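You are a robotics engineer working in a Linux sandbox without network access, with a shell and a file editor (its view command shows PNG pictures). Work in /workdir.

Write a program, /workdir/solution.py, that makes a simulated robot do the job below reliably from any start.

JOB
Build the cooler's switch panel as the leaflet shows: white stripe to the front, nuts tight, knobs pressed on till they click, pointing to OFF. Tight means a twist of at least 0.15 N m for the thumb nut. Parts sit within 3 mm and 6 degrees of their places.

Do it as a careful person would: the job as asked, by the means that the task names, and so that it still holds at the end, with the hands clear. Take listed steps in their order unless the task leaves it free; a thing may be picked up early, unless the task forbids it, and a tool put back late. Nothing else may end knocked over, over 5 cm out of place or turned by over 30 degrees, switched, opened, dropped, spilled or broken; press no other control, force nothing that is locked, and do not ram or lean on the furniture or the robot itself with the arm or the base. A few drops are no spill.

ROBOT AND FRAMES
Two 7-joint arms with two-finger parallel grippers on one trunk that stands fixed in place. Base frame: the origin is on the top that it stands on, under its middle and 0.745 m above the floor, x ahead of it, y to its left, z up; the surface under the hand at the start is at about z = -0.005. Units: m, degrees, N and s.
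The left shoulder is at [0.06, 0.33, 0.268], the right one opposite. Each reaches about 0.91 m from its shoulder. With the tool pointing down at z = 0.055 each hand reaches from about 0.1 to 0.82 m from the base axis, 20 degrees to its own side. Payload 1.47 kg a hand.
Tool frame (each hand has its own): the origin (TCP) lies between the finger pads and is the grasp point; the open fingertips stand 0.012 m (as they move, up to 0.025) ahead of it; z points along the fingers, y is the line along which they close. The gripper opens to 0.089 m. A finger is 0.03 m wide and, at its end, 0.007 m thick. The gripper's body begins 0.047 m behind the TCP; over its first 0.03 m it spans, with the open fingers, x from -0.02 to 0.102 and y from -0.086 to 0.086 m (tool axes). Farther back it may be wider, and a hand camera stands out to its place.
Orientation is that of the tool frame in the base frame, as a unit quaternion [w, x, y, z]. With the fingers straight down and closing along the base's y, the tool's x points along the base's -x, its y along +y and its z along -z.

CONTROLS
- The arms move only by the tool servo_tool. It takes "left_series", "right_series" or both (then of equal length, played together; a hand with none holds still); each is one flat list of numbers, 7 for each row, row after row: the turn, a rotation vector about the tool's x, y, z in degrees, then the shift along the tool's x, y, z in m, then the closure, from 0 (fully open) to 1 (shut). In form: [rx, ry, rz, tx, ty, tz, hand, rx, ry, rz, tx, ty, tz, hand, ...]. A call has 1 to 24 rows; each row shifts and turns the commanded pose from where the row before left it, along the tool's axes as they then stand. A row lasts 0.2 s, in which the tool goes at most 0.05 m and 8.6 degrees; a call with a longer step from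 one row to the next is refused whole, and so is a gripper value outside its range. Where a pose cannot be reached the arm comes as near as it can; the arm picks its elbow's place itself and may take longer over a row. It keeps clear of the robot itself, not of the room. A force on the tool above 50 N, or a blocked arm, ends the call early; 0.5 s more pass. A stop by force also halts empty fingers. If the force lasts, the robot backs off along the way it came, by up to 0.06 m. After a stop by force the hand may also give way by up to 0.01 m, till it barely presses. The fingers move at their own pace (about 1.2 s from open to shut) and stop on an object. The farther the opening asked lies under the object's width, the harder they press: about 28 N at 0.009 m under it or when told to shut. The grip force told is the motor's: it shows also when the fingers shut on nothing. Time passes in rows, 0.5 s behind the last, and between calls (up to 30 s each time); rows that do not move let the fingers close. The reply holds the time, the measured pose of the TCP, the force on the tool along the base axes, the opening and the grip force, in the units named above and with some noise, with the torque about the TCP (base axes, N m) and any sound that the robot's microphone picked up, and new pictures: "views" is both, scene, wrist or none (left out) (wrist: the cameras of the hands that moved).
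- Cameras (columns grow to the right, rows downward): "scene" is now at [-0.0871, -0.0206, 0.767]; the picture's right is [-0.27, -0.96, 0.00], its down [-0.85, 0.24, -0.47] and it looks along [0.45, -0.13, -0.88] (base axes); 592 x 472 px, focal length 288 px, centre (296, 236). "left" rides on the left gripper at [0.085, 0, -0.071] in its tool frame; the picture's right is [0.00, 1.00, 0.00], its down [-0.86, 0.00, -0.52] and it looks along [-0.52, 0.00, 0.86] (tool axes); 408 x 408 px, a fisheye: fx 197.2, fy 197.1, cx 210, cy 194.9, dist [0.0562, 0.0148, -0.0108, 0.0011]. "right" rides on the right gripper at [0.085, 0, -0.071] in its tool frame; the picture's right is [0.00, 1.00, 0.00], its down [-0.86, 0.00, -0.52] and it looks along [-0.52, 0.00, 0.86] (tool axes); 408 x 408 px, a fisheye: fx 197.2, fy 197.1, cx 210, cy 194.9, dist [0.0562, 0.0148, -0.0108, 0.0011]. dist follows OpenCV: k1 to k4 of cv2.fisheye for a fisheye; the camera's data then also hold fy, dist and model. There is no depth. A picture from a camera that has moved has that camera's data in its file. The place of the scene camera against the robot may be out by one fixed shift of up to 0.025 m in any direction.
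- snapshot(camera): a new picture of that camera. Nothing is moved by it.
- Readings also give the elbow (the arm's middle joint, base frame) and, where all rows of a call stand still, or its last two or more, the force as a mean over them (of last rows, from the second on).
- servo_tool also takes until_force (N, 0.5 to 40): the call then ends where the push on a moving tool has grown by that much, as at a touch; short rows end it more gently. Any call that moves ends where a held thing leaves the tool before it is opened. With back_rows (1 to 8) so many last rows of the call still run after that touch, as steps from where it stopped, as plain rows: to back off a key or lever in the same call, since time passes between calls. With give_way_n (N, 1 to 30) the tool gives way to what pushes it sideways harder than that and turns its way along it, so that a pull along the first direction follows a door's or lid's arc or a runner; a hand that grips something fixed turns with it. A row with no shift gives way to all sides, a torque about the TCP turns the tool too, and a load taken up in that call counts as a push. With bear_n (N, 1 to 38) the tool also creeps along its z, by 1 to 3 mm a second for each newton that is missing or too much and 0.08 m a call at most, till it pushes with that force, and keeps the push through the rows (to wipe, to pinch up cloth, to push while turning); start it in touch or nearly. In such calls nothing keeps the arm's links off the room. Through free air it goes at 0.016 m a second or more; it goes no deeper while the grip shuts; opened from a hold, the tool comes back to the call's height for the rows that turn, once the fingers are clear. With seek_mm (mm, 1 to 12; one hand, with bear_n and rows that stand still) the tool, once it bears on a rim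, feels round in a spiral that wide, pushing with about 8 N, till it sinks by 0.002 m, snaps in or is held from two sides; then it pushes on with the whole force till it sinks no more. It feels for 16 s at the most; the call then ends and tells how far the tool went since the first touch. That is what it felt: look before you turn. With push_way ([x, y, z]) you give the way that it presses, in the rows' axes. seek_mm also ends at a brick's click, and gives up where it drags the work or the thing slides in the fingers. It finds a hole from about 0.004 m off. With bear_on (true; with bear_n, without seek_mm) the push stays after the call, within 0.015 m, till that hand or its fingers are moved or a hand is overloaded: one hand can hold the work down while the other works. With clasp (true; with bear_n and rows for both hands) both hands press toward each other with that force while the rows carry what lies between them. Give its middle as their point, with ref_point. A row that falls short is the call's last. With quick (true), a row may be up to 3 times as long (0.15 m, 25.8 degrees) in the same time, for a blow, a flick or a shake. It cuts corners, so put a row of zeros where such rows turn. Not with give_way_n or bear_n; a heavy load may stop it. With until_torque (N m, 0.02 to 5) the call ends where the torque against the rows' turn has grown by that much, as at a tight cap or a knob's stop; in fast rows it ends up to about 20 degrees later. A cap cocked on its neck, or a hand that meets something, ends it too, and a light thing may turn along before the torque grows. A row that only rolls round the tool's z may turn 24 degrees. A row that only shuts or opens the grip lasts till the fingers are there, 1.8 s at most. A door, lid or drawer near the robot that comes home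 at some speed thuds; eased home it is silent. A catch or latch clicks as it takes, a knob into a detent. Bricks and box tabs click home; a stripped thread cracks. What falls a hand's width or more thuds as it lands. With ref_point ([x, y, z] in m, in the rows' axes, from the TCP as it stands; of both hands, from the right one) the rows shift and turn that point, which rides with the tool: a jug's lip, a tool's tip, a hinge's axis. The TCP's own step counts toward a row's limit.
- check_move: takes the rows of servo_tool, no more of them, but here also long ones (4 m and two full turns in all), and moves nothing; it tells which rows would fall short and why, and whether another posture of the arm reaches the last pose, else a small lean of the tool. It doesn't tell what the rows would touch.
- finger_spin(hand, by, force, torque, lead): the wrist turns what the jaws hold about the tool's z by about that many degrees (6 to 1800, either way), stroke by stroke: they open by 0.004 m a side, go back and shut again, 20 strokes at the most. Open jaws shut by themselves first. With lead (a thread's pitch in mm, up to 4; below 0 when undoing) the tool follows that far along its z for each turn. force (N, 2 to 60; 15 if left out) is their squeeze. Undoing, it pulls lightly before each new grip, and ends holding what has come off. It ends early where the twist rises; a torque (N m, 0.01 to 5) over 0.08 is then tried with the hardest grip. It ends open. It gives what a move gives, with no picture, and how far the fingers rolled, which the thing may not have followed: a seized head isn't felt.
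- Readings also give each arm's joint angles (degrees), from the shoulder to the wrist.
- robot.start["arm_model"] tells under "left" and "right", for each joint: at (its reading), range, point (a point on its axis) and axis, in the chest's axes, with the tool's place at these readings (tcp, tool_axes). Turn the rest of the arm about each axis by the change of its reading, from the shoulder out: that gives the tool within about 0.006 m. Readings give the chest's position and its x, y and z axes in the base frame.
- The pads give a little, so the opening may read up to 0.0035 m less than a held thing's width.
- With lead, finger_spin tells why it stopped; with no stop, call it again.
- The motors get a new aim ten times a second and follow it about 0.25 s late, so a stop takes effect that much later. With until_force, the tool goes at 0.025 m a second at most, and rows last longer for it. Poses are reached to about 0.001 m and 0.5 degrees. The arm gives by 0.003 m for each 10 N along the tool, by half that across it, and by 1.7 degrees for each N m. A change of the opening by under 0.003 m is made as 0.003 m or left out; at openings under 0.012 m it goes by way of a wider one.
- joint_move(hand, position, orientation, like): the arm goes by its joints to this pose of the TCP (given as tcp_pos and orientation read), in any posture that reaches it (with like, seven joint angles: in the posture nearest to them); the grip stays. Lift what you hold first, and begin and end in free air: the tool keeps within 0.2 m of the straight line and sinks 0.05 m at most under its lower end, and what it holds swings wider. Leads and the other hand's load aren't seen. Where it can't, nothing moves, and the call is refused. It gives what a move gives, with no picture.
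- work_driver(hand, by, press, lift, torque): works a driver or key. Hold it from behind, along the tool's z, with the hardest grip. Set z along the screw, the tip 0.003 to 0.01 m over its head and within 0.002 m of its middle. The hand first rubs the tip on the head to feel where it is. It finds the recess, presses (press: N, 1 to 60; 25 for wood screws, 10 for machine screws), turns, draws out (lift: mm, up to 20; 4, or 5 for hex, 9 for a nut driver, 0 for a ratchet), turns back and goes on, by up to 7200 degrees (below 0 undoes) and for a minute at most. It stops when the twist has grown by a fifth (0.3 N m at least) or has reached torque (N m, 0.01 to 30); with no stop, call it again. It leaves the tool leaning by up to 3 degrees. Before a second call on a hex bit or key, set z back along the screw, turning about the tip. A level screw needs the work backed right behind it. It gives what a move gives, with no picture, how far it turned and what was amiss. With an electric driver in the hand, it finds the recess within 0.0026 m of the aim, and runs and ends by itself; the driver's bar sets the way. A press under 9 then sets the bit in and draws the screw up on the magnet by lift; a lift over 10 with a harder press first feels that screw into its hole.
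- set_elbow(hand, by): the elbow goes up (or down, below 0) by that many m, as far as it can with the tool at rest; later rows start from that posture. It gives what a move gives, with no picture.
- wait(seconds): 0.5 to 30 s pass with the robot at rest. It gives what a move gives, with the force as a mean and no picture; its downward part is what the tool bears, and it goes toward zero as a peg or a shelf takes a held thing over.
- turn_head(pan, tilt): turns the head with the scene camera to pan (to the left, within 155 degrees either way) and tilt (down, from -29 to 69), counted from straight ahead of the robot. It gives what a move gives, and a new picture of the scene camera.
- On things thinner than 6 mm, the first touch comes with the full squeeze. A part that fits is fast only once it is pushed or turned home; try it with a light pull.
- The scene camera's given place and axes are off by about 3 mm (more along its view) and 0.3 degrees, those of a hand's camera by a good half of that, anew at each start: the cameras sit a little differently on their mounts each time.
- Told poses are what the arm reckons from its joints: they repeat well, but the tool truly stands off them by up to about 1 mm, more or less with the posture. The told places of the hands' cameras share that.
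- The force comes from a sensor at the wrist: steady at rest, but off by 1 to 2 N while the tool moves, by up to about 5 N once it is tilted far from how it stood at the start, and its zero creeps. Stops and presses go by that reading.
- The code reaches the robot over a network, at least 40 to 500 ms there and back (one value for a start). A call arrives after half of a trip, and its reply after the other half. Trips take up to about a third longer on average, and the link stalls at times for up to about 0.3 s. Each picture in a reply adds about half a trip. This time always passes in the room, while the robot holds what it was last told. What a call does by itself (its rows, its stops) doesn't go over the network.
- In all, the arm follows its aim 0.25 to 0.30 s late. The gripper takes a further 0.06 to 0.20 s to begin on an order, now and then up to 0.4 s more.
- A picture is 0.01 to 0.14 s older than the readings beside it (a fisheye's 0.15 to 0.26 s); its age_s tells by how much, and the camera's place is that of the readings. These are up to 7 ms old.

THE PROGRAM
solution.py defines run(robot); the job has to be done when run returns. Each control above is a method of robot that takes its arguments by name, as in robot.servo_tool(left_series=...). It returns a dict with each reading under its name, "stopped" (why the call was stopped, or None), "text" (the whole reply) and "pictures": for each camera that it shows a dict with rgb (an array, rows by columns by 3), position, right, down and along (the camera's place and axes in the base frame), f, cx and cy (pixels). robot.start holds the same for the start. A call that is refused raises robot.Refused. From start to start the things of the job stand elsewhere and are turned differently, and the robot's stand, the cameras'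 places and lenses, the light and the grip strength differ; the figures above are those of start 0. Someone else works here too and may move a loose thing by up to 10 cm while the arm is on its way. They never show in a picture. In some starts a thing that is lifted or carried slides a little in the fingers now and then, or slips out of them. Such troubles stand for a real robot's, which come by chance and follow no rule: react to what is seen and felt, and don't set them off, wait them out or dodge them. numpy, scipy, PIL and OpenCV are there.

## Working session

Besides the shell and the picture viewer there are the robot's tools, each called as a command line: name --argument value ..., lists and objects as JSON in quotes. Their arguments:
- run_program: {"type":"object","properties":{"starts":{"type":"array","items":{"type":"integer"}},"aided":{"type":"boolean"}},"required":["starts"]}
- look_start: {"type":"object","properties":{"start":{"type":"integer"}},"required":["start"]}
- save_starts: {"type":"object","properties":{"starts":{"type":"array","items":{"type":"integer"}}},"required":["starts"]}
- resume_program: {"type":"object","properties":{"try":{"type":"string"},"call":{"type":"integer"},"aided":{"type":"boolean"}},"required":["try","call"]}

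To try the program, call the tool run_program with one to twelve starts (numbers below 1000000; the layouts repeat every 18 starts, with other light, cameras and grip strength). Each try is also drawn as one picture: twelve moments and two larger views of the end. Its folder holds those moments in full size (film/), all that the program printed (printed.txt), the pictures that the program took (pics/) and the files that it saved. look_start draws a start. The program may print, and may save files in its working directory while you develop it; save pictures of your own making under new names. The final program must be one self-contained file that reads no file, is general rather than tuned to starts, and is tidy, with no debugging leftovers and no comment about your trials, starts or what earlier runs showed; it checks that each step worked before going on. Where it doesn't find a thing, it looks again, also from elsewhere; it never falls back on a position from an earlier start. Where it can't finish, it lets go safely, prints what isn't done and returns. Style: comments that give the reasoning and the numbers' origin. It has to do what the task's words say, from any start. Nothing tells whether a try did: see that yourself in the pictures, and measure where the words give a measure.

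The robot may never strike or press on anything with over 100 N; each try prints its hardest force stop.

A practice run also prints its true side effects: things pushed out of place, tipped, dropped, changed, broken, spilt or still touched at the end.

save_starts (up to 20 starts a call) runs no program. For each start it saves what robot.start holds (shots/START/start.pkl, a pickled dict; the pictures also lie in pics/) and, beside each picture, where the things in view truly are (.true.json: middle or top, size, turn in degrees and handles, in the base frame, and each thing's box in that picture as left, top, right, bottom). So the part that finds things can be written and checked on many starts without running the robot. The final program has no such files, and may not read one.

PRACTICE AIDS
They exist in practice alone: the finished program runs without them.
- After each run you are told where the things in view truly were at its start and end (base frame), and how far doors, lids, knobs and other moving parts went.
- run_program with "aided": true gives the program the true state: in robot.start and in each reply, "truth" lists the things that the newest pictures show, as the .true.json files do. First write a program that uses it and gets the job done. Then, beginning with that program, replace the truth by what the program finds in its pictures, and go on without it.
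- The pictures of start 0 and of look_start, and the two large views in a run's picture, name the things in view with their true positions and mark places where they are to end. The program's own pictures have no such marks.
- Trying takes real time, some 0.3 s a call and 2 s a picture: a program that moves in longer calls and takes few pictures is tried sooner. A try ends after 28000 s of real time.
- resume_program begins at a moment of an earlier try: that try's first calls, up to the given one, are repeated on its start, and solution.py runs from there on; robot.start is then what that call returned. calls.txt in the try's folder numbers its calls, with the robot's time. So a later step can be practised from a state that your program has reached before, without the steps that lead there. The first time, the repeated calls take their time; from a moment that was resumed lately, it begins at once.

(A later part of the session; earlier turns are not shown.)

run_program --starts '[80,81,82,83,84,85,86,87,88,89,90,91]' --aided true

```text
start 80: the program ran to its end; ended at 3947 s after 1906 calls; force stops 0; side effects: none; picture: runs/022_start80/film.png
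truly, at the start (base frame, m): blue switch middle [0.252, 0.025, 0.015], turned 47.0 degrees; black switch middle [0.055, 0.075, 0.015], turned 173.0 degrees; yellow switch middle [0.296, -0.095, 0.015], turned -14.0 degrees; capacitor middle [0.235, 0.084, 0.006], turned 11.0 degrees; pilot lamp middle [0.371, -0.2, 0.011], turned 112.0 degrees; fuse holder middle [0.026, -0.238, 0.011], turned -65.0 degrees; face plate middle [0.278, -0.316, 0.008], turned -75.0 degrees; thumb nut middle [0.394, -0.445, 0.002], turned -28.0 degrees; thumb nut middle [0.288, -0.527, 0.002], turned -7.0 degrees; pointer knob middle [0.11, -0.539, 0.004], turned -79.0 degrees; pointer knob middle [0.214, -0.582, 0.004], turned 140.0 degrees; pointer knob middle [0.326, -0.623, 0.004], turned -111.0 degrees; panel leaflet middle [0.511, -0.235, 0.128], turned -83.0 degrees
truly, at the end (base frame, m): pilot lamp middle [0.174, -0.247, 0.022], turned 86.0 degrees; fuse holder middle [0.183, -0.319, 0.022], turned -56.0 degrees; face plate middle [0.178, -0.283, 0.019], turned -83.0 degrees; thumb nut middle [0.162, -0.147, 0.039], turned 150.0 degrees; thumb nut middle [0.195, -0.419, 0.039], turned 107.0 degrees; pointer knob middle [0.187, -0.354, 0.044], turned -84.0 degrees; pointer knob middle [0.179, -0.282, 0.044], turned -83.0 degrees; pointer knob middle [0.17, -0.211, 0.044], turned -82.0 degrees
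The panel is built.

start 81: the program ran to its end; ended at 2133 s after 1156 calls; force stops 0; side effects: none; picture: runs/022_start81/film.png
truly, at the start (base frame, m): blue switch middle [0.366, 0.585, 0.016], turned -97.0 degrees; black switch middle [0.432, 0.639, 0.016], turned -93.0 degrees; yellow switch middle [0.234, 0.47, 0.016], turned -70.0 degrees; capacitor middle [0.26, 0.792, 0.007], turned -136.0 degrees; pilot lamp middle [0.466, 0.328, 0.012], turned 112.0 degrees; fuse holder middle [0.475, 0.384, 0.012], turned -177.0 degrees; face plate middle [0.406, 0.317, 0.009], turned -96.0 degrees; thumb nut middle [0.459, 0.138, 0.003], turned -13.0 degrees; thumb nut middle [0.35, 0.005, 0.003], turned -41.0 degrees; pointer knob middle [0.184, 0.174, 0.005], turned -81.0 degrees; pointer knob middle [0.108, 0.032, 0.005], turned -163.0 degrees; pointer knob middle [0.13, -0.051, 0.005], turned -103.0 degrees; panel leaflet middle [0.606, 0.245, 0.129], turned -96.0 degrees; panel chassis middle [0.274, 0.278, 0.027], turned -96.0 degrees
truly, at the end (base frame, m): black switch middle [0.279, 0.278, 0.027], turned -96.0 degrees; yellow switch middle [0.271, 0.207, 0.027], turned -96.0 degrees; pilot lamp middle [0.278, 0.314, 0.023], turned 165.0 degrees; fuse holder middle [0.271, 0.243, 0.023], turned -151.0 degrees; face plate middle [0.275, 0.279, 0.02], turned -96.0 degrees; thumb nut middle [0.261, 0.143, 0.04], turned 63.0 degrees; thumb nut middle [0.289, 0.415, 0.04], turned 33.0 degrees; pointer knob middle [0.267, 0.207, 0.045], turned -96.0 degrees; pointer knob middle [0.275, 0.279, 0.045], turned -97.0 degrees; pointer knob middle [0.282, 0.351, 0.045], turned -95.0 degrees
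The panel is built.

start 82: the program ran to its end; ended at 2581 s after 1301 calls; force stops 0; side effects: none; picture: runs/022_start82/film.png
truly, at the start (base frame, m): blue switch middle [0.411, 0.52, 0.016], turned -122.0 degrees; black switch middle [0.667, 0.468, 0.016], turned 90.0 degrees; yellow switch middle [0.448, 0.461, 0.016], turned 12.0 degrees; capacitor middle [0.497, 0.328, 0.007], turned -92.0 degrees; pilot lamp middle [0.727, 0.302, 0.012], turned 130.0 degrees; fuse holder middle [0.795, 0.311, 0.012], turned 115.0 degrees; face plate middle [0.421, 0.12, 0.009], turned 54.0 degrees; thumb nut middle [0.253, 0.071, 0.003], turned -77.0 degrees; thumb nut middle [0.235, -0.05, 0.003], turned -43.0 degrees; pointer knob middle [0.137, 0.184, 0.005], turned -100.0 degrees; pointer knob middle [0.065, 0.116, 0.005], turned -164.0 degrees; pointer knob middle [0.151, 0.047, 0.005], turned -148.0 degrees; panel leaflet middle [0.583, 0.035, 0.129], turned -133.0 degrees; panel chassis middle [0.344, 0.258, 0.027], turned -133.0 degrees
truly, at the end (base frame, m): black switch middle [0.347, 0.254, 0.027], turned -133.0 degrees; pilot lamp middle [0.368, 0.283, 0.023], turned 147.0 degrees; fuse holder middle [0.319, 0.231, 0.023], turned -18.0 degrees; face plate middle [0.344, 0.256, 0.02], turned -133.0 degrees; thumb nut middle [0.437, 0.357, 0.04], turned -39.0 degrees; thumb nut middle [0.25, 0.158, 0.04], turned -58.0 degrees; pointer knob middle [0.393, 0.31, 0.045], turned -132.0 degrees; pointer knob middle [0.344, 0.257, 0.045], turned -134.0 degrees; pointer knob middle [0.294, 0.204, 0.045], turned -134.0 degrees
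The panel is built.

start 83: the program ran to its end; ended at 2072 s after 1119 calls; force stops 0; side effects: none; picture: runs/022_start83/film.png
truly, at the start (base frame, m): blue switch middle [0.225, -0.033, 0.019], turned 67.0 degrees; black switch middle [0.245, 0.101, 0.019], turned -34.0 degrees; yellow switch middle [0.275, -0.253, 0.019], turned 10.0 degrees; capacitor middle [0.199, -0.214, 0.01], turned -117.0 degrees; pilot lamp middle [0.078, 0.064, 0.015], turned 119.0 degrees; fuse holder middle [0.153, -0.01, 0.015], turned 91.0 degrees; face plate middle [0.461, -0.178, 0.012], turned -54.0 degrees; thumb nut middle [0.563, -0.345, 0.006], turned 16.0 degrees; thumb nut middle [0.697, -0.399, 0.006], turned 75.0 degrees; pointer knob middle [0.507, -0.41, 0.008], turned 9.0 degrees; pointer knob middle [0.629, -0.432, 0.008], turned -90.0 degrees; pointer knob middle [0.509, -0.566, 0.008], turned -96.0 degrees; panel leaflet middle [0.565, 0.017, 0.132], turned -44.0 degrees; panel chassis middle [0.377, -0.239, 0.03], turned -47.0 degrees
truly, at the end (base frame, m): blue switch middle [0.332, -0.184, 0.03], turned -49.0 degrees; black switch middle [0.381, -0.237, 0.03], turned -47.0 degrees; yellow switch middle [0.429, -0.289, 0.03], turned -47.0 degrees; pilot lamp middle [0.353, -0.213, 0.026], turned 172.0 degrees; fuse holder middle [0.402, -0.266, 0.026], turned 73.0 degrees; face plate middle [0.378, -0.239, 0.023], turned -47.0 degrees; thumb nut middle [0.285, -0.138, 0.043], turned 47.0 degrees; thumb nut middle [0.471, -0.34, 0.043], turned -103.0 degrees; pointer knob middle [0.329, -0.186, 0.049], turned -46.0 degrees; pointer knob middle [0.426, -0.292, 0.049], turned -47.0 degrees; pointer knob middle [0.378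, -0.24, 0.049], turned -48.0 degrees
The panel is built.

start 84: the program ran to its end; ended at 2073 s after 1051 calls; force stops 0; side effects: none; picture: runs/022_start84/film.png
truly, at the start (base frame, m): blue switch middle [0.669, 0.385, 0.014], turned -156.0 degrees; black switch middle [0.727, 0.412, 0.014], turned -118.0 degrees; yellow switch middle [0.603, 0.275, 0.014], turned -137.0 degrees; capacitor middle [0.594, 0.365, 0.004], turned -22.0 degrees; pilot lamp middle [0.571, 0.45, 0.009], turned 90.0 degrees; fuse holder middle [0.52, 0.383, 0.01], turned -39.0 degrees; face plate middle [0.439, 0.123, 0.007], turned -133.0 degrees; thumb nut middle [0.282, -0.016, 0.001], turned -35.0 degrees; thumb nut middle [0.173, -0.069, 0.001], turned -42.0 degrees; pointer knob middle [0.166, 0.123, 0.003], turned -94.0 degrees; pointer knob middle [0.14, 0.033, 0.003], turned 141.0 degrees; pointer knob middle [0.086, -0.031, 0.003], turned -140.0 degrees; panel leaflet middle [0.592, 0.013, 0.126], turned -135.0 degrees; panel chassis middle [0.353, 0.244, 0.024], turned -137.0 degrees
truly, at the end (base frame, m): pilot lamp middle [0.379, 0.27, 0.02], turned 101.0 degrees; fuse holder middle [0.327, 0.22, 0.021], turned -26.0 degrees; face plate middle [0.353, 0.245, 0.018], turned -137.0 degrees; thumb nut middle [0.453, 0.338, 0.038], turned 27.0 degrees; thumb nut middle [0.253, 0.151, 0.038], turned -102.0 degrees; pointer knob middle [0.406, 0.294, 0.043], turned -136.0 degrees; pointer knob middle [0.353, 0.244, 0.043], turned -136.0 degrees; pointer knob middle [0.3, 0.196, 0.043], turned -137.0 degrees; panel chassis middle [0.353, 0.245, 0.024], turned -137.0 degrees; panel leaflet middle [0.592, 0.013, 0.126], turned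 -135.0 degrees
The panel is built.

start 85: the program ran to its end; ended at 2554 s after 1179 calls; force stops 0; side effects: none; picture: runs/022_start85/film.png
truly, at the start (base frame, m): blue switch middle [0.159, -0.003, 0.016], turned -164.0 degrees; black switch middle [0.309, 0.164, 0.016], turned 145.0 degrees; yellow switch middle [0.14, -0.185, 0.016], turned -96.0 degrees; capacitor middle [0.291, -0.128, 0.006], turned -91.0 degrees; pilot lamp middle [0.381, -0.363, 0.011], turned 102.0 degrees; fuse holder middle [0.401, -0.065, 0.012], turned 96.0 degrees; face plate middle [0.325, -0.341, 0.009], turned -90.0 degrees; thumb nut middle [0.376, -0.558, 0.003], turned 10.0 degrees; thumb nut middle [0.36, -0.667, 0.003], turned 19.0 degrees; pointer knob middle [0.167, -0.479, 0.005], turned -38.0 degrees; pointer knob middle [0.272, -0.583, 0.005], turned -161.0 degrees; pointer knob middle [0.228, -0.703, 0.005], turned -42.0 degrees; panel leaflet middle [0.545, -0.374, 0.128], turned -88.0 degrees; panel chassis middle [0.247, -0.315, 0.026], turned -91.0 degrees
truly, at the end (base frame, m): pilot lamp middle [0.247, -0.28, 0.022], turned 101.0 degrees; fuse holder middle [0.246, -0.352, 0.023], turned 35.0 degrees; face plate middle [0.246, -0.316, 0.02], turned -91.0 degrees; thumb nut middle [0.249, -0.179, 0.04], turned 118.0 degrees; thumb nut middle [0.244, -0.453, 0.04], turned 40.0 degrees; pointer knob middle [0.245, -0.388, 0.045], turned -91.0 degrees; pointer knob middle [0.248, -0.244, 0.045], turned -90.0 degrees; pointer knob middle [0.247, -0.316, 0.045], turned -91.0 degrees
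The panel is built.

start 86: the program ran to its end; ended at 2218 s after 1209 calls; force stops 0; side effects: none; picture: runs/022_start86/film.png
truly, at the start (base frame, m): blue switch middle [0.095, -0.182, 0.015], turned -44.0 degrees; black switch middle [0.053, 0.158, 0.015], turned -156.0 degrees; yellow switch middle [0.187, -0.049, 0.015], turned -41.0 degrees; capacitor middle [0.067, -0.078, 0.006], turned 154.0 degrees; pilot lamp middle [0.256, -0.24, 0.011], turned 126.0 degrees; fuse holder middle [0.126, 0.021, 0.011], turned -122.0 degrees; face plate middle [0.35, -0.123, 0.008], turned -45.0 degrees; thumb nut middle [0.513, -0.233, 0.002], turned 23.0 degrees; thumb nut middle [0.596, -0.315, 0.002], turned 30.0 degrees; pointer knob middle [0.488, -0.305, 0.004], turned -73.0 degrees; pointer knob middle [0.527, -0.432, 0.004], turned -115.0 degrees; pointer knob middle [0.658, -0.463, 0.004], turned -12.0 degrees; panel leaflet middle [0.565, 0.002, 0.128], turned -50.0 degrees; panel chassis middle [0.308, -0.216, 0.026], turned -49.0 degrees
truly, at the end (base frame, m): yellow switch middle [0.359, -0.268, 0.026], turned -49.0 degrees; pilot lamp middle [0.285, -0.188, 0.022], turned -139.0 degrees; fuse holder middle [0.332, -0.243, 0.022], turned -142.0 degrees; face plate middle [0.309, -0.216, 0.019], turned -49.0 degrees; thumb nut middle [0.398, -0.32, 0.039], turned 119.0 degrees; thumb nut middle [0.22, -0.112, 0.039], turned 89.0 degrees; pointer knob middle [0.356, -0.271, 0.044], turned -49.0 degrees; pointer knob middle [0.262, -0.161, 0.044], turned -49.0 degrees; pointer knob middle [0.309, -0.216, 0.044], turned -49.0 degrees
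The panel is built.

start 87: the program ran to its end; ended at 1706 s after 811 calls; force stops 0; side effects: none; picture: runs/022_start87/film.png
truly, at the start (base frame, m): blue switch middle [0.187, -0.034, 0.015], turned -104.0 degrees; black switch middle [0.023, -0.115, 0.015], turned 176.0 degrees; yellow switch middle [0.137, -0.118, 0.015], turned -82.0 degrees; capacitor middle [0.253, -0.098, 0.005], turned -27.0 degrees; pilot lamp middle [0.066, -0.031, 0.01], turned -77.0 degrees; fuse holder middle [0.133, -0.278, 0.011], turned 52.0 degrees; face plate middle [0.462, -0.237, 0.008], turned 136.0 degrees; thumb nut middle [0.542, -0.409, 0.002], turned 29.0 degrees; thumb nut middle [0.619, -0.397, 0.002], turned 17.0 degrees; pointer knob middle [0.385, -0.5, 0.004], turned -13.0 degrees; pointer knob middle [0.55, -0.476, 0.004], turned -92.0 degrees; pointer knob middle [0.611, -0.515, 0.004], turned -44.0 degrees; panel leaflet middle [0.606, -0.133, 0.127], turned -50.0 degrees; panel chassis middle [0.327, -0.272, 0.025], turned -51.0 degrees
truly, at the end (base frame, m): blue switch middle [0.284, -0.212, 0.026], turned -52.0 degrees; black switch middle [0.33, -0.269, 0.026], turned -51.0 degrees; yellow switch middle [0.375, -0.325, 0.026], turned -51.0 degrees; pilot lamp middle [0.304, -0.243, 0.021], turned -20.0 degrees; fuse holder middle [0.349, -0.299, 0.022], turned -59.0 degrees; face plate middle [0.327, -0.271, 0.019], turned -51.0 degrees; thumb nut middle [0.241, -0.165, 0.039], turned 46.0 degrees; pointer knob middle [0.385, -0.5, 0.004], turned -13.0 degrees; pointer knob middle [0.561, -0.519, 0.004], turned -73.0 degrees; pointer knob middle [0.611, -0.515, 0.004], turned -44.0 degrees
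Stopped, because the thumb nut is nowhere to be found within reach.

start 88: the program ran to its end; ended at 1464 s after 898 calls; force stops 0; side effects: none; picture: runs/022_start88/film.png
truly, at the start (base frame, m): blue switch middle [0.157, -0.172, 0.02], turned -55.0 degrees; black switch middle [0.193, 0.118, 0.02], turned -54.0 degrees; yellow switch middle [0.325, -0.025, 0.02], turned -61.0 degrees; capacitor middle [0.402, -0.003, 0.01], turned -62.0 degrees; pilot lamp middle [0.259, -0.249, 0.015], turned 150.0 degrees; fuse holder middle [0.015, -0.149, 0.016], turned -4.0 degrees; face plate middle [0.531, -0.167, 0.013], turned 133.0 degrees; thumb nut middle [0.617, -0.369, 0.007], turned 59.0 degrees; thumb nut middle [0.743, -0.373, 0.007], turned 82.0 degrees; pointer knob middle [0.512, -0.491, 0.009], turned 15.0 degrees; pointer knob middle [0.651, -0.453, 0.009], turned -58.0 degrees; pointer knob middle [0.723, -0.502, 0.009], turned -3.0 degrees; panel leaflet middle [0.628, 0.001, 0.133], turned -42.0 degrees; panel chassis middle [0.404, -0.246, 0.03], turned -42.0 degrees
truly, at the end (base frame, m): blue switch middle [0.354, -0.195, 0.031], turned -44.0 degrees; black switch middle [0.407, -0.244, 0.031], turned -43.0 degrees; capacitor middle [0.323, -0.171, 0.021], turned -43.0 degrees; pilot lamp middle [0.378, -0.222, 0.026], turned -77.0 degrees; face plate middle [0.404, -0.246, 0.024], turned -43.0 degrees; thumb nut middle [0.303, -0.154, 0.044], turned 94.0 degrees; thumb nut middle [0.505, -0.339, 0.044], turned 62.0 degrees; pointer knob middle [0.404, -0.247, 0.049], turned -42.0 degrees; pointer knob middle [0.351, -0.198, 0.049], turned -42.0 degrees; pointer knob middle [0.457, -0.295, 0.049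], turned -42.0 degrees
The panel is built.

start 89: the program ran to its end; ended at 2463 s after 1049 calls; force stops 0; side effects: none; picture: runs/022_start89/film.png
truly, at the start (base frame, m): blue switch middle [0.287, -0.109, 0.018], turned -55.0 degrees; black switch middle [0.186, -0.006, 0.018], turned 69.0 degrees; yellow switch middle [0.177, -0.137, 0.018], turned 148.0 degrees; capacitor middle [0.394, -0.249, 0.008], turned -48.0 degrees; pilot lamp middle [0.367, -0.196, 0.013], turned 180.0 degrees; fuse holder middle [0.235, -0.083, 0.014], turned -51.0 degrees; face plate middle [0.295, -0.347, 0.011], turned -93.0 degrees; thumb nut middle [0.38, -0.513, 0.005], turned -38.0 degrees; thumb nut middle [0.382, -0.593, 0.005], turned 111.0 degrees; pointer knob middle [0.141, -0.541, 0.007], turned -29.0 degrees; pointer knob middle [0.164, -0.635, 0.007], turned -111.0 degrees; pointer knob middle [0.317, -0.639, 0.007], turned 123.0 degrees; panel leaflet middle [0.534, -0.312, 0.13], turned -94.0 degrees
truly, at the end (base frame, m): face plate middle [0.214, -0.332, 0.022], turned -95.0 degrees; thumb nut middle [0.226, -0.195, 0.042], turned 67.0 degrees; pointer knob middle [0.141, -0.541, 0.007], turned -29.0 degrees; pointer knob middle [0.164, -0.635, 0.007], turned -111.0 degrees; pointer knob middle [0.317, -0.639, 0.007], turned 123.0 degrees
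Stopped, because the thumb nut is nowhere to be found within reach.

start 90: the program ran to its end; ended at 1902 s after 1023 calls; force stops 0; side effects: none; picture: runs/022_start90/film.png
truly, at the start (base frame, m): blue switch middle [0.057, -0.129, 0.018], turned -38.0 degrees; black switch middle [0.157, 0.031, 0.018], turned 91.0 degrees; yellow switch middle [0.215, -0.022, 0.018], turned 100.0 degrees; capacitor middle [0.263, 0.204, 0.008], turned 14.0 degrees; fuse holder middle [0.125, -0.023, 0.014], turned -141.0 degrees; face plate middle [0.41, -0.101, 0.011], turned -47.0 degrees; thumb nut middle [0.523, -0.268, 0.005], turned 109.0 degrees; thumb nut middle [0.549, -0.355, 0.005], turned 61.0 degrees; pointer knob middle [0.439, -0.429, 0.007], turned -90.0 degrees; pointer knob middle [0.505, -0.527, 0.007], turned -93.0 degrees; pointer knob middle [0.686, -0.517, 0.007], turned -7.0 degrees; panel leaflet middle [0.546, 0.038, 0.13], turned -44.0 degrees; panel chassis middle [0.351, -0.242, 0.028], turned -43.0 degrees
truly, at the end (base frame, m): black switch middle [0.353, -0.24, 0.029], turned -43.0 degrees; pilot lamp middle [0.324, -0.218, 0.024], turned 31.0 degrees; fuse holder middle [0.378, -0.267, 0.025], turned -153.0 degrees; face plate middle [0.351, -0.242, 0.022], turned -43.0 degrees; thumb nut middle [0.25, -0.15, 0.042], turned 143.0 degrees; thumb nut middle [0.452, -0.335, 0.042], turned 39.0 degrees; pointer knob middle [0.298, -0.194, 0.047], turned -42.0 degrees; pointer knob middle [0.404, -0.291, 0.047], turned -44.0 degrees; pointer knob middle [0.351, -0.243, 0.047], turned -44.0 degrees
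The panel is built.

start 91: the program ran to its end; ended at 3196 s after 1559 calls; force stops 0; side effects: none; picture: runs/022_start91/film.png
truly, at the start (base frame, m): blue switch middle [0.151, 0.249, 0.012], turned -55.0 degrees; black switch middle [0.256, 0.291, 0.012], turned 91.0 degrees; yellow switch middle [0.096, 0.142, 0.012], turned 40.0 degrees; capacitor middle [0.111, 0.044, 0.003], turned 104.0 degrees; pilot lamp middle [0.295, 0.227, 0.008], turned 152.0 degrees; fuse holder middle [0.258, 0.339, 0.008], turned 112.0 degrees; face plate middle [0.351, 0.024, 0.005], turned -89.0 degrees; thumb nut middle [0.346, -0.288, -0.001], turned 14.0 degrees; thumb nut middle [0.367, -0.373, -0.001], turned 21.0 degrees; pointer knob middle [0.365, -0.199, 0.001], turned -64.0 degrees; pointer knob middle [0.268, -0.285, 0.001], turned -104.0 degrees; pointer knob middle [0.207, -0.423, 0.001], turned -67.0 degrees; panel leaflet middle [0.522, -0.178, 0.125], turned -88.0 degrees; panel chassis middle [0.252, -0.069, 0.023], turned -86.0 degrees
truly, at the end (base frame, m): pilot lamp middle [0.25, -0.033, 0.019], turned 68.0 degrees; fuse holder middle [0.255, -0.105, 0.019], turned 16.0 degrees; face plate middle [0.252, -0.069, 0.016], turned -87.0 degrees; thumb nut middle [0.243, 0.067, 0.036], turned 11.0 degrees; thumb nut middle [0.261, -0.206, 0.036], turned -97.0 degrees; pointer knob middle [0.247, 0.003, 0.041], turned -86.0 degrees; pointer knob middle [0.256, -0.141, 0.041], turned -86.0 degrees; pointer knob middle [0.252, -0.069, 0.041], turned -86.0 degrees
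The panel is built.
```

```bash
cd /workdir; ls; ls dev; ls runs | tail -30; wc -l src/*; cat dev/mk.sh; cat dev/n.sh
```

```text
dev
pics
runs
shots
solution.py
src
start0
base0.py
devwrap.py
dims.py
drop.py
e1.py
e2.py
e3.py
e4.py
e5.py
e6.py
e7.py
e8.py
ed.py
fake.py
kin0.py
kp.py
lay.pkl
lay.py
lib.py
maps.py
mk.sh
n.sh
ov.py
rp.py
t1.py
t10.py
t11.py
t12.py
t13.py
t14.py
t15.py
t16.py
t17.py
t18.py
t19.py
t2.py
t20.py
t21.py
t3.py
t30.py
t31.py
t4.py
t40.py
t41.py
t42.py
t43.py
t44.py
t45.py
t46.py
t47.py
t48.py
t49.py
t5.py
t50.py
t51.py
t52.py
t53.py
t54.py
t55.py
t6.py
t7.py
t8.py
t9.py
vt.py
020_start64
020_start65
020_start66
020_start67
020_start68
020_start69
021_start67
021_start69
021_start70
021_start71
021_start72
021_start73
021_start74
021_start75
021_start76
021_start77
021_start78
021_start79
022_start80
022_start81
022_start82
022_start83
022_start84
022_start85
022_start86
022_start87
022_start88
022_start89
022_start90
022_start91
   105 src/a_head.py
   139 src/b_shape.py
    68 src/c_models.py
   427 src/d_vision.py
   114 src/e_body.py
   331 src/f_arm.py
    84 src/g_survey.py
   221 src/h_parts.py
   177 src/i_plan.py
   406 src/j_work.py
  2072 total
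#!/bin/bash
# usage: mk.sh [extra dev files]
cd /workdir; cat src/*.py "$@" dev/devwrap.py > solution.py; python -c "import ast;ast.parse(open('solution.py').read())" && wc -l solution.py
#!/bin/bash
# usage: n.sh run pattern
grep -hE "$2" /workdir/runs/$1/notes.txt | sed 's/  */ /g; s/\[ /[/g' | sed -E 's/([0-9]\.[0-9]{3})[0-9]+/\1/g' | cut -c1-${3:-170}
```

```bash
cd /workdir; cat src/a_head.py src/b_shape.py src/c_models.py
```

```text
"""Builds the cooler's switch panel in the leaflet's order."""
import itertools
from collections import namedtuple
from contextlib import suppress
from functools import partial
from operator import itemgetter

import cv2
import numpy as np
from scipy.sparse.csgraph import dijkstra
from scipy.spatial.distance import cdist
from scipy.spatial.transform import Rotation

MM = 0.001
UP = np.array([0.0, 0.0, 1.0])
HEXAGON = np.array([[np.cos(a), np.sin(a), 0] for a in np.radians([0, 180, 60, 240, 120, 300])])
first = itemgetter(0)


class Trouble(Exception):
    """A step did not go as meant; the message says what was seen or felt."""


class NoWay(Trouble):
    """A move was not begun, because it could not be made safely."""


class Slip(Trouble):
    """A held part fell out of the fingers."""


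class Unfinished(Exception):
    """There is nothing left to try."""


# ----------------------------------------------------------------------------
# Poses: 4 x 4 matrices, metres and degrees
# ----------------------------------------------------------------------------

def turn(axis, degrees):
    """Rotation matrices about axis 0, 1 or 2."""
    a = np.radians(degrees)
    i, j = (axis + 1) % 3, (axis + 2) % 3
    m = np.zeros(np.shape(a) + (3, 3))
    m[..., axis, axis] = 1
    m[..., i, i] = m[..., j, j] = np.cos(a)
    m[..., j, i] = np.sin(a)
    m[..., i, j] = -np.sin(a)
    return m


def pose(place=(0, 0, 0), rotation=None, yaw=0.0):
    m = np.eye(4)
    m[:3, :3] = turn(2, yaw) if rotation is None else rotation
    m[:3, 3] = place
    return m


def inverse(m):
    return pose(-m[:3, :3].T @ m[:3, 3], m[:3, :3].T)


def apply(m, points):
    return np.asarray(points) @ m[:3, :3].T + m[:3, 3]


def shifted(m, by):
    return pose(m[:3, 3] + by, m[:3, :3])


def nudged(m, step):
    """m shifted by step[:3] and turned about its own origin by step[3:] (radians)."""
    return pose(m[:3, 3] + step[:3], cv2.Rodrigues(np.array(step[3:], float))[0] @ m[:3, :3])


def yaw_of(m):
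    return np.degrees(np.arctan2(m[1, 0], m[0, 0]))


def lean_of(m):
    return np.degrees(np.arccos(np.clip(m[2, 2], -1, 1)))


def upright(m):
    return lean_of(m) < 20


def wrap(degrees, period=360.0):
    return (degrees + period / 2) % period - period / 2


def norm(v):
    return np.sqrt(np.sum(np.square(v), axis=-1))


def unit(v):
    return v / (norm(v)[..., None] + 1e-12)


def apart(a, b):
    """Distance and angle between two poses."""
    cos = (np.trace(a[:3, :3].T @ b[:3, :3]) - 1) / 2
    return norm(a[:3, 3] - b[:3, 3]), np.degrees(np.arccos(np.clip(cos, -1, 1)))


# ----------------------------------------------------------------------------
# Shapes: boxes and upright cylinders, used both for seeing and for clearance
# ----------------------------------------------------------------------------

# Colours of top faces as the cameras show them once the bench is scaled to a grey of 115.
# A solid of 'any' colour only takes up room: its outline is not looked for.
COLOURS = {
    'bench': (115, 115, 115), 'any': (110, 100, 90), 'blue': (28, 68, 114), 'black': (34, 33, 33),
    'yellow': (156, 122, 28), 'red': (120, 28, 24), 'green': (40, 82, 42), 'brass': (115, 78, 20),
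    'navy': (66, 76, 110), 'white': (176, 171, 167), 'cream': (155, 152, 142), 'wood': (122, 95, 63),
    'steel': (170, 165, 160), 'grey': (104, 105, 109), 'slate': (62, 63, 66), 'hole': (14, 14, 14),
}
LABELS = list(COLOURS)
# A second round of labels stands for upright faces, which get two thirds of the light.
PALETTE = np.array([np.multiply(colour, light) for light in (1, 0.65) for colour in COLOURS.values()], np.float32)


def box(colour, x0, x1, y0, y1, z0, z1):
    return colour, (x0, y0, z0), (x1, y1, z1), False, 0


def cyl(colour, radius, z0, z1, x=0, y=0, bore=0):
    return colour, (x - radius, y - radius, z0), (x + radius, y + radius, z1), True, bore


class Shape:
    """A rigid thing made of solids, which are given in millimetres."""

    def __init__(self, *solids):
        colour, low, high, is_round, bore = zip(*solids)
        low, high = np.array(low) * MM, np.array(high) * MM
        self.solids = solids
        self.label = np.array([LABELS.index(c) for c in colour])
        self.centre, self.half = (low + high) / 2, np.abs(high - low) / 2
        self.round, self.bore = np.array(is_round), np.array(bore) * MM
        self.low, self.high = (self.centre - self.half).min(0), (self.centre + self.half).max(0)
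        self.middle = (self.low + self.high) / 2
        self.size = norm(self.high - self.middle)
        self._rims = None

    def rims(self):
        """Points along all sharp edges, about 2 mm apart, with their tangents."""
        if self._rims is None:
            points, tangents = [], []
            for c, h, is_round, bore in zip(self.centre, self.half, self.round, self.bore):
                for side in (1, -1) if h[2] > 0.3 * MM else (1,):
                    for r in [r for r in (h[0], bore) if is_round and r > 0]:
                        a = np.linspace(0, 2 * np.pi, int(np.clip(r / MM * 3, 12, 48)), False)
                        points.append(c + np.c_[r * np.cos(a), r * np.sin(a), 0 * a + side * h[2]])
                        tangents.append(np.c_[-np.sin(a), np.cos(a), 0 * a])
                    for axis, other in itertools.product(range(3), (1, -1)):
                        if is_round or h[axis] < 0.9 * MM:
                            continue
                        count = int(np.clip(h[axis] / MM, 1, 40))
                        u = np.tile(np.insert([float(other), side], axis, 0), (count, 1))
                        u[:, axis] = np.linspace(-1, 1, count + 2)[1:-1]
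                        points.append(c + u * h)
                        tangents.append(np.tile(np.eye(3)[axis], (count, 1)))
            self._rims = np.concatenate(points), np.concatenate(tangents)
        return self._rims

    def outline(self, eye):
        """The rims plus the cylinders' flanks as they are seen from eye."""
        points, tangents = ([a] for a in self.rims())
        for c, h in zip(self.centre[self.round], self.half[self.round]):
            across = unit(np.array([c[1] - eye[1], eye[0] - c[0], 0])) * h[0]
            rise = np.linspace(-1, 1, int(h[2] / MM) + 2)[1:-1, None] * h[2] * UP
            points += [c + across + rise, c - across + rise]
            tangents.append(np.tile(UP, (2 * len(rise), 1)))
        return np.concatenate(points), np.concatenate(tangents)

    def cast(self, eye, points, grow=0.0):
        """First hit of the rays eye -> points: its label (0 for none) and its share of the way."""
        o = (eye - self.centre).astype(np.float32)
        d = (points - eye).astype(np.float32) + np.float32(1e-9)
        h = (self.half + grow).astype(np.float32)
        mid, span = -o.T[:, None] / d.T[..., None], h.T[:, None] / np.abs(d.T[..., None])
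        near, far = (mid - span).max(0), (mid + span).min(0)
        k = self.round
        if k.any():
            flat = (d[:, :2] ** 2).sum(1)[:, None]
            closest = -(d[:, :2] @ o[k, :2].T) / flat
            miss = (d[:, :1] * o[k, 1] - d[:, 1:2] * o[k, 0]) ** 2 / flat
            outer = np.sqrt(np.maximum(h[k, 0] ** 2 - miss, 0) / flat)
            inner = np.sqrt(np.maximum(self.bore[k] ** 2 - miss, 0) / flat)
            enter = np.maximum(near[:, k], closest - outer)
            near[:, k] = np.where(np.abs(enter - closest) < inner, closest + inner, enter)
            far[:, k] = np.minimum(far[:, k], closest + outer)
        near[(near >= far) | (near <= 0)] = np.inf
        share = near.min(1)
        return np.where(np.isfinite(share), self.label[near.argmin(1)], 0), share

    def lit(self, eye, points, up):
        """Like cast, but faces that don't look up get the labels of their shaded colours."""
        label, share = self.cast(eye, points)
        hit = label > LABELS.index('any')
        ends = eye + (points[hit] - eye) * share[hit, None]
        label[hit] += len(LABELS) * (self.distance(ends + 0.04 * MM * up) < 0.02 * MM)
        return label, share

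    def distance(self, points):
        """Signed distance of points from the nearest solid."""
        rel = np.abs(points[..., None, :] - self.centre)
        d = rel - self.half
        k = self.round
        d[..., k, 0] = norm(rel[..., k, :2]) - self.half[k, 0]
        d[..., k, 1] = -1
        return (norm(np.maximum(d, 0)) + np.minimum(d.max(-1), 0)).min(-1)


class Thing:
    """A shape somewhere in the room; its pose is None while it has not been found."""

    def __init__(self, name, shape, at=None):
        self.name, self.shape, self.pose = name, shape, at

    @property
    def middle(self):
        return apply(self.pose, self.shape.middle)

    def gap(self, centres, radii, enough=0.07):
        """Room between this thing and each ball; more than enough is not worked out."""
        local = apply(inverse(self.pose), centres)
        gaps = norm(local - np.clip(local, self.shape.low, self.shape.high))
        close = gaps - radii < enough
        gaps[close] = self.shape.distance(local[close])
        return gaps - radii

    def cast(self, eye, points, grow=0.0):
        """Like Shape.cast, in the base frame."""
        label, share = np.zeros(len(points), int), np.full(len(points), np.inf)
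        way = self.middle - eye
        near = way @ way - (unit(points - eye) @ way) ** 2 < (self.shape.size + 2 * grow) ** 2
        if near.any():
            back = inverse(self.pose)
            label[near], share[near] = self.shape.cast(apply(back, eye), apply(back, points[near]), grow)
        return label, share


# ----------------------------------------------------------------------------
# The panel's parts, measured in millimetres from close pictures.  Each has its
# origin under its middle; on the chassis x runs to the right and y to the back.
# ----------------------------------------------------------------------------

def switch_shape(colour):
    return Shape(box(colour, -14.7, 14.7, -12.7, 12.7, 0, 21), cyl(colour, 4.7, 21, 27.4), cyl('white', 3, 27.4, 40),
                 *[box('brass', x - 2.1, x + 2.1, 12.7, 21, 4.6, 5.1) for x in (-7.5, 0, 7.5)])


def switch_frame(colour, x):
    return [box(colour, x - 18.5, x + 18.5, -16.5, -13.6, 11, 17.4),
            *[box(colour, x + s * 15.7, x + s * 18.5, -13.6, 13.6, 11, 17.4) for s in (1, -1)],
            *[box(colour, x + s * 11.1, x + s * 18.5, 13.6, 16.5, 11, 17.4) for s in (1, -1)]]


SEATS = (box('cream', -147.8, 147.8, -28.8, 28.8, 6, 11),
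         *switch_frame('blue', -72), *switch_frame('black', 0), *switch_frame('yellow', 72),
         cyl('red', 11.4, 11, 17.3, x=-36, bore=8.5), cyl('green', 12.4, 11, 17.3, x=36, bore=9.5),
         box('cream', -122, -98, -21, 21, 11, 19), box('cream', 102, 118, -18, 18, 11, 23),
         *[s for x in (-137, 137) for s in (cyl('cream', 6, 11, 34, x=x), cyl('steel', 2.8, 34, 55, x=x))])
CHASSIS_IN_JIG = Shape(box('wood', -162.5, 162.5, -43.5, 43.5, 0, 6), *SEATS)
# The chassis has 2 mm of play in its jig, so the jig's own outline is left out of fine measures.
CHASSIS = Shape(box('any', -163, 163, -44, 44, 0, 5.9), box('wood', -160, 160, -41, 41, 0, 6), *SEATS)
PLATE = Shape(box('navy', -148, 148, -29, 29, 0, 26), box('white', -144, 144, -29.2, -29, 8.5, 16.7),
              *[cyl('hole', r, 25.9, 26.1, x=x) for x, r in
                ((-137, 3.4), (-72, 5.7), (-36, 6.75), (0, 5.7), (36, 7.2), (72, 5.7), (137, 3.4))])
LAMP = Shape(cyl('red', 7.7, 0, 12), cyl('red', 5.75, 12, 29.8))
FUSE = Shape(cyl('green', 8.8, 0, 12.8), cyl('green', 6.45, 12.8, 30.5))
CAPACITOR = Shape(box('grey', -8.6, 8.6, -17.6, 17.6, 0, 21))
NUT = Shape(cyl('brass', 7, 0, 5), cyl('brass', 10.8, 5, 14.2), cyl('hole', 3, 14.1, 14.3))
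KNOB = Shape(cyl('white', 19, 0, 17.3), cyl('hole', 3, -0.1, 0.1), box('red', -1.2, 1.2, 4.3, 16.7, 17.7, 17.9))

# What stands out of the face plate for a nut and for a knob, with the plate around it.
PLATE_TOP = (box('any', -26, 26, -26, 26, -3, -2), cyl('navy', 20, -3, -1.5))
STUD = Shape(cyl('steel', 2.8, 0, 18), *PLATE_TOP)
SHAFT = Shape(cyl('white', 3, 0, 13), *PLATE_TOP)

# The leaflet is a tent card.  Its origin is the middle of its face's foot, from
# where the face leans back; all that lies behind the face counts as solid.
LEAFLET_FACE = Shape(box('white', -210, 210, 0, 0.1, 0, 308))
LEAFLET = Shape(box('white', -213, 213, -3, 20, -5, 312), box('white', -213, 213, 0, 170, 0, 200))
LEAFLET_LEAN = pose(rotation=turn(0, -30))
# The jig is screwed to the bench, so the bench and the wall behind it are given in the jig's frame.
# From about 0.35 m to the right the wall carries a shelf on tapering brackets.
BENCH = Shape(box('bench', -700, 700, -340, 460, -1000, 1000))
WALL = Shape(box('wood', -3000, 3000, 460, 1500, -100, 2000),
             *[box('wood', 230, 3000, y, 460, z, 2000) for y, z in ((420, 570), (370, 660), (310, 710), (205, 745))])

# The wide open fingers' pads and tips in the tool frame, as their camera sees them.
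PADS = Shape(*[solid for s in (1, -1) for solid in (
    box('hole', -13.8, 13.8, s * 44.2, s * 46.2, -30, 11.1), box('hole', -14.6, 14.6, s * 46.2, s * 52.2, -30, 11.9),
    box('any', 0, 20, s * 45, s * 56, -30, 0), box('any', -20, 20, s * 41, s * 56, -40, -28))])


def fingertip(gap):
    """How far the tips stand ahead of the TCP: the fingers swing on 55 mm links."""
    return np.sqrt(0.055 ** 2 - (gap / 2 - 0.009) ** 2) - 0.0298


def finger_shape(gap):
    g, tip = gap / 2 / MM, fingertip(gap) / MM
    return Shape(*[solid for s in (1, -1) for solid in (
        box('hole', -15, 15, s * g, s * (g + 7), tip - 38, tip),
        box('hole', -15, 15, s * (g + 2), s * (g + 12), tip - 45, tip - 18),
        box('hole', -18, 18, s * g, s * (g + 40), tip - 75, tip - 38))])
```

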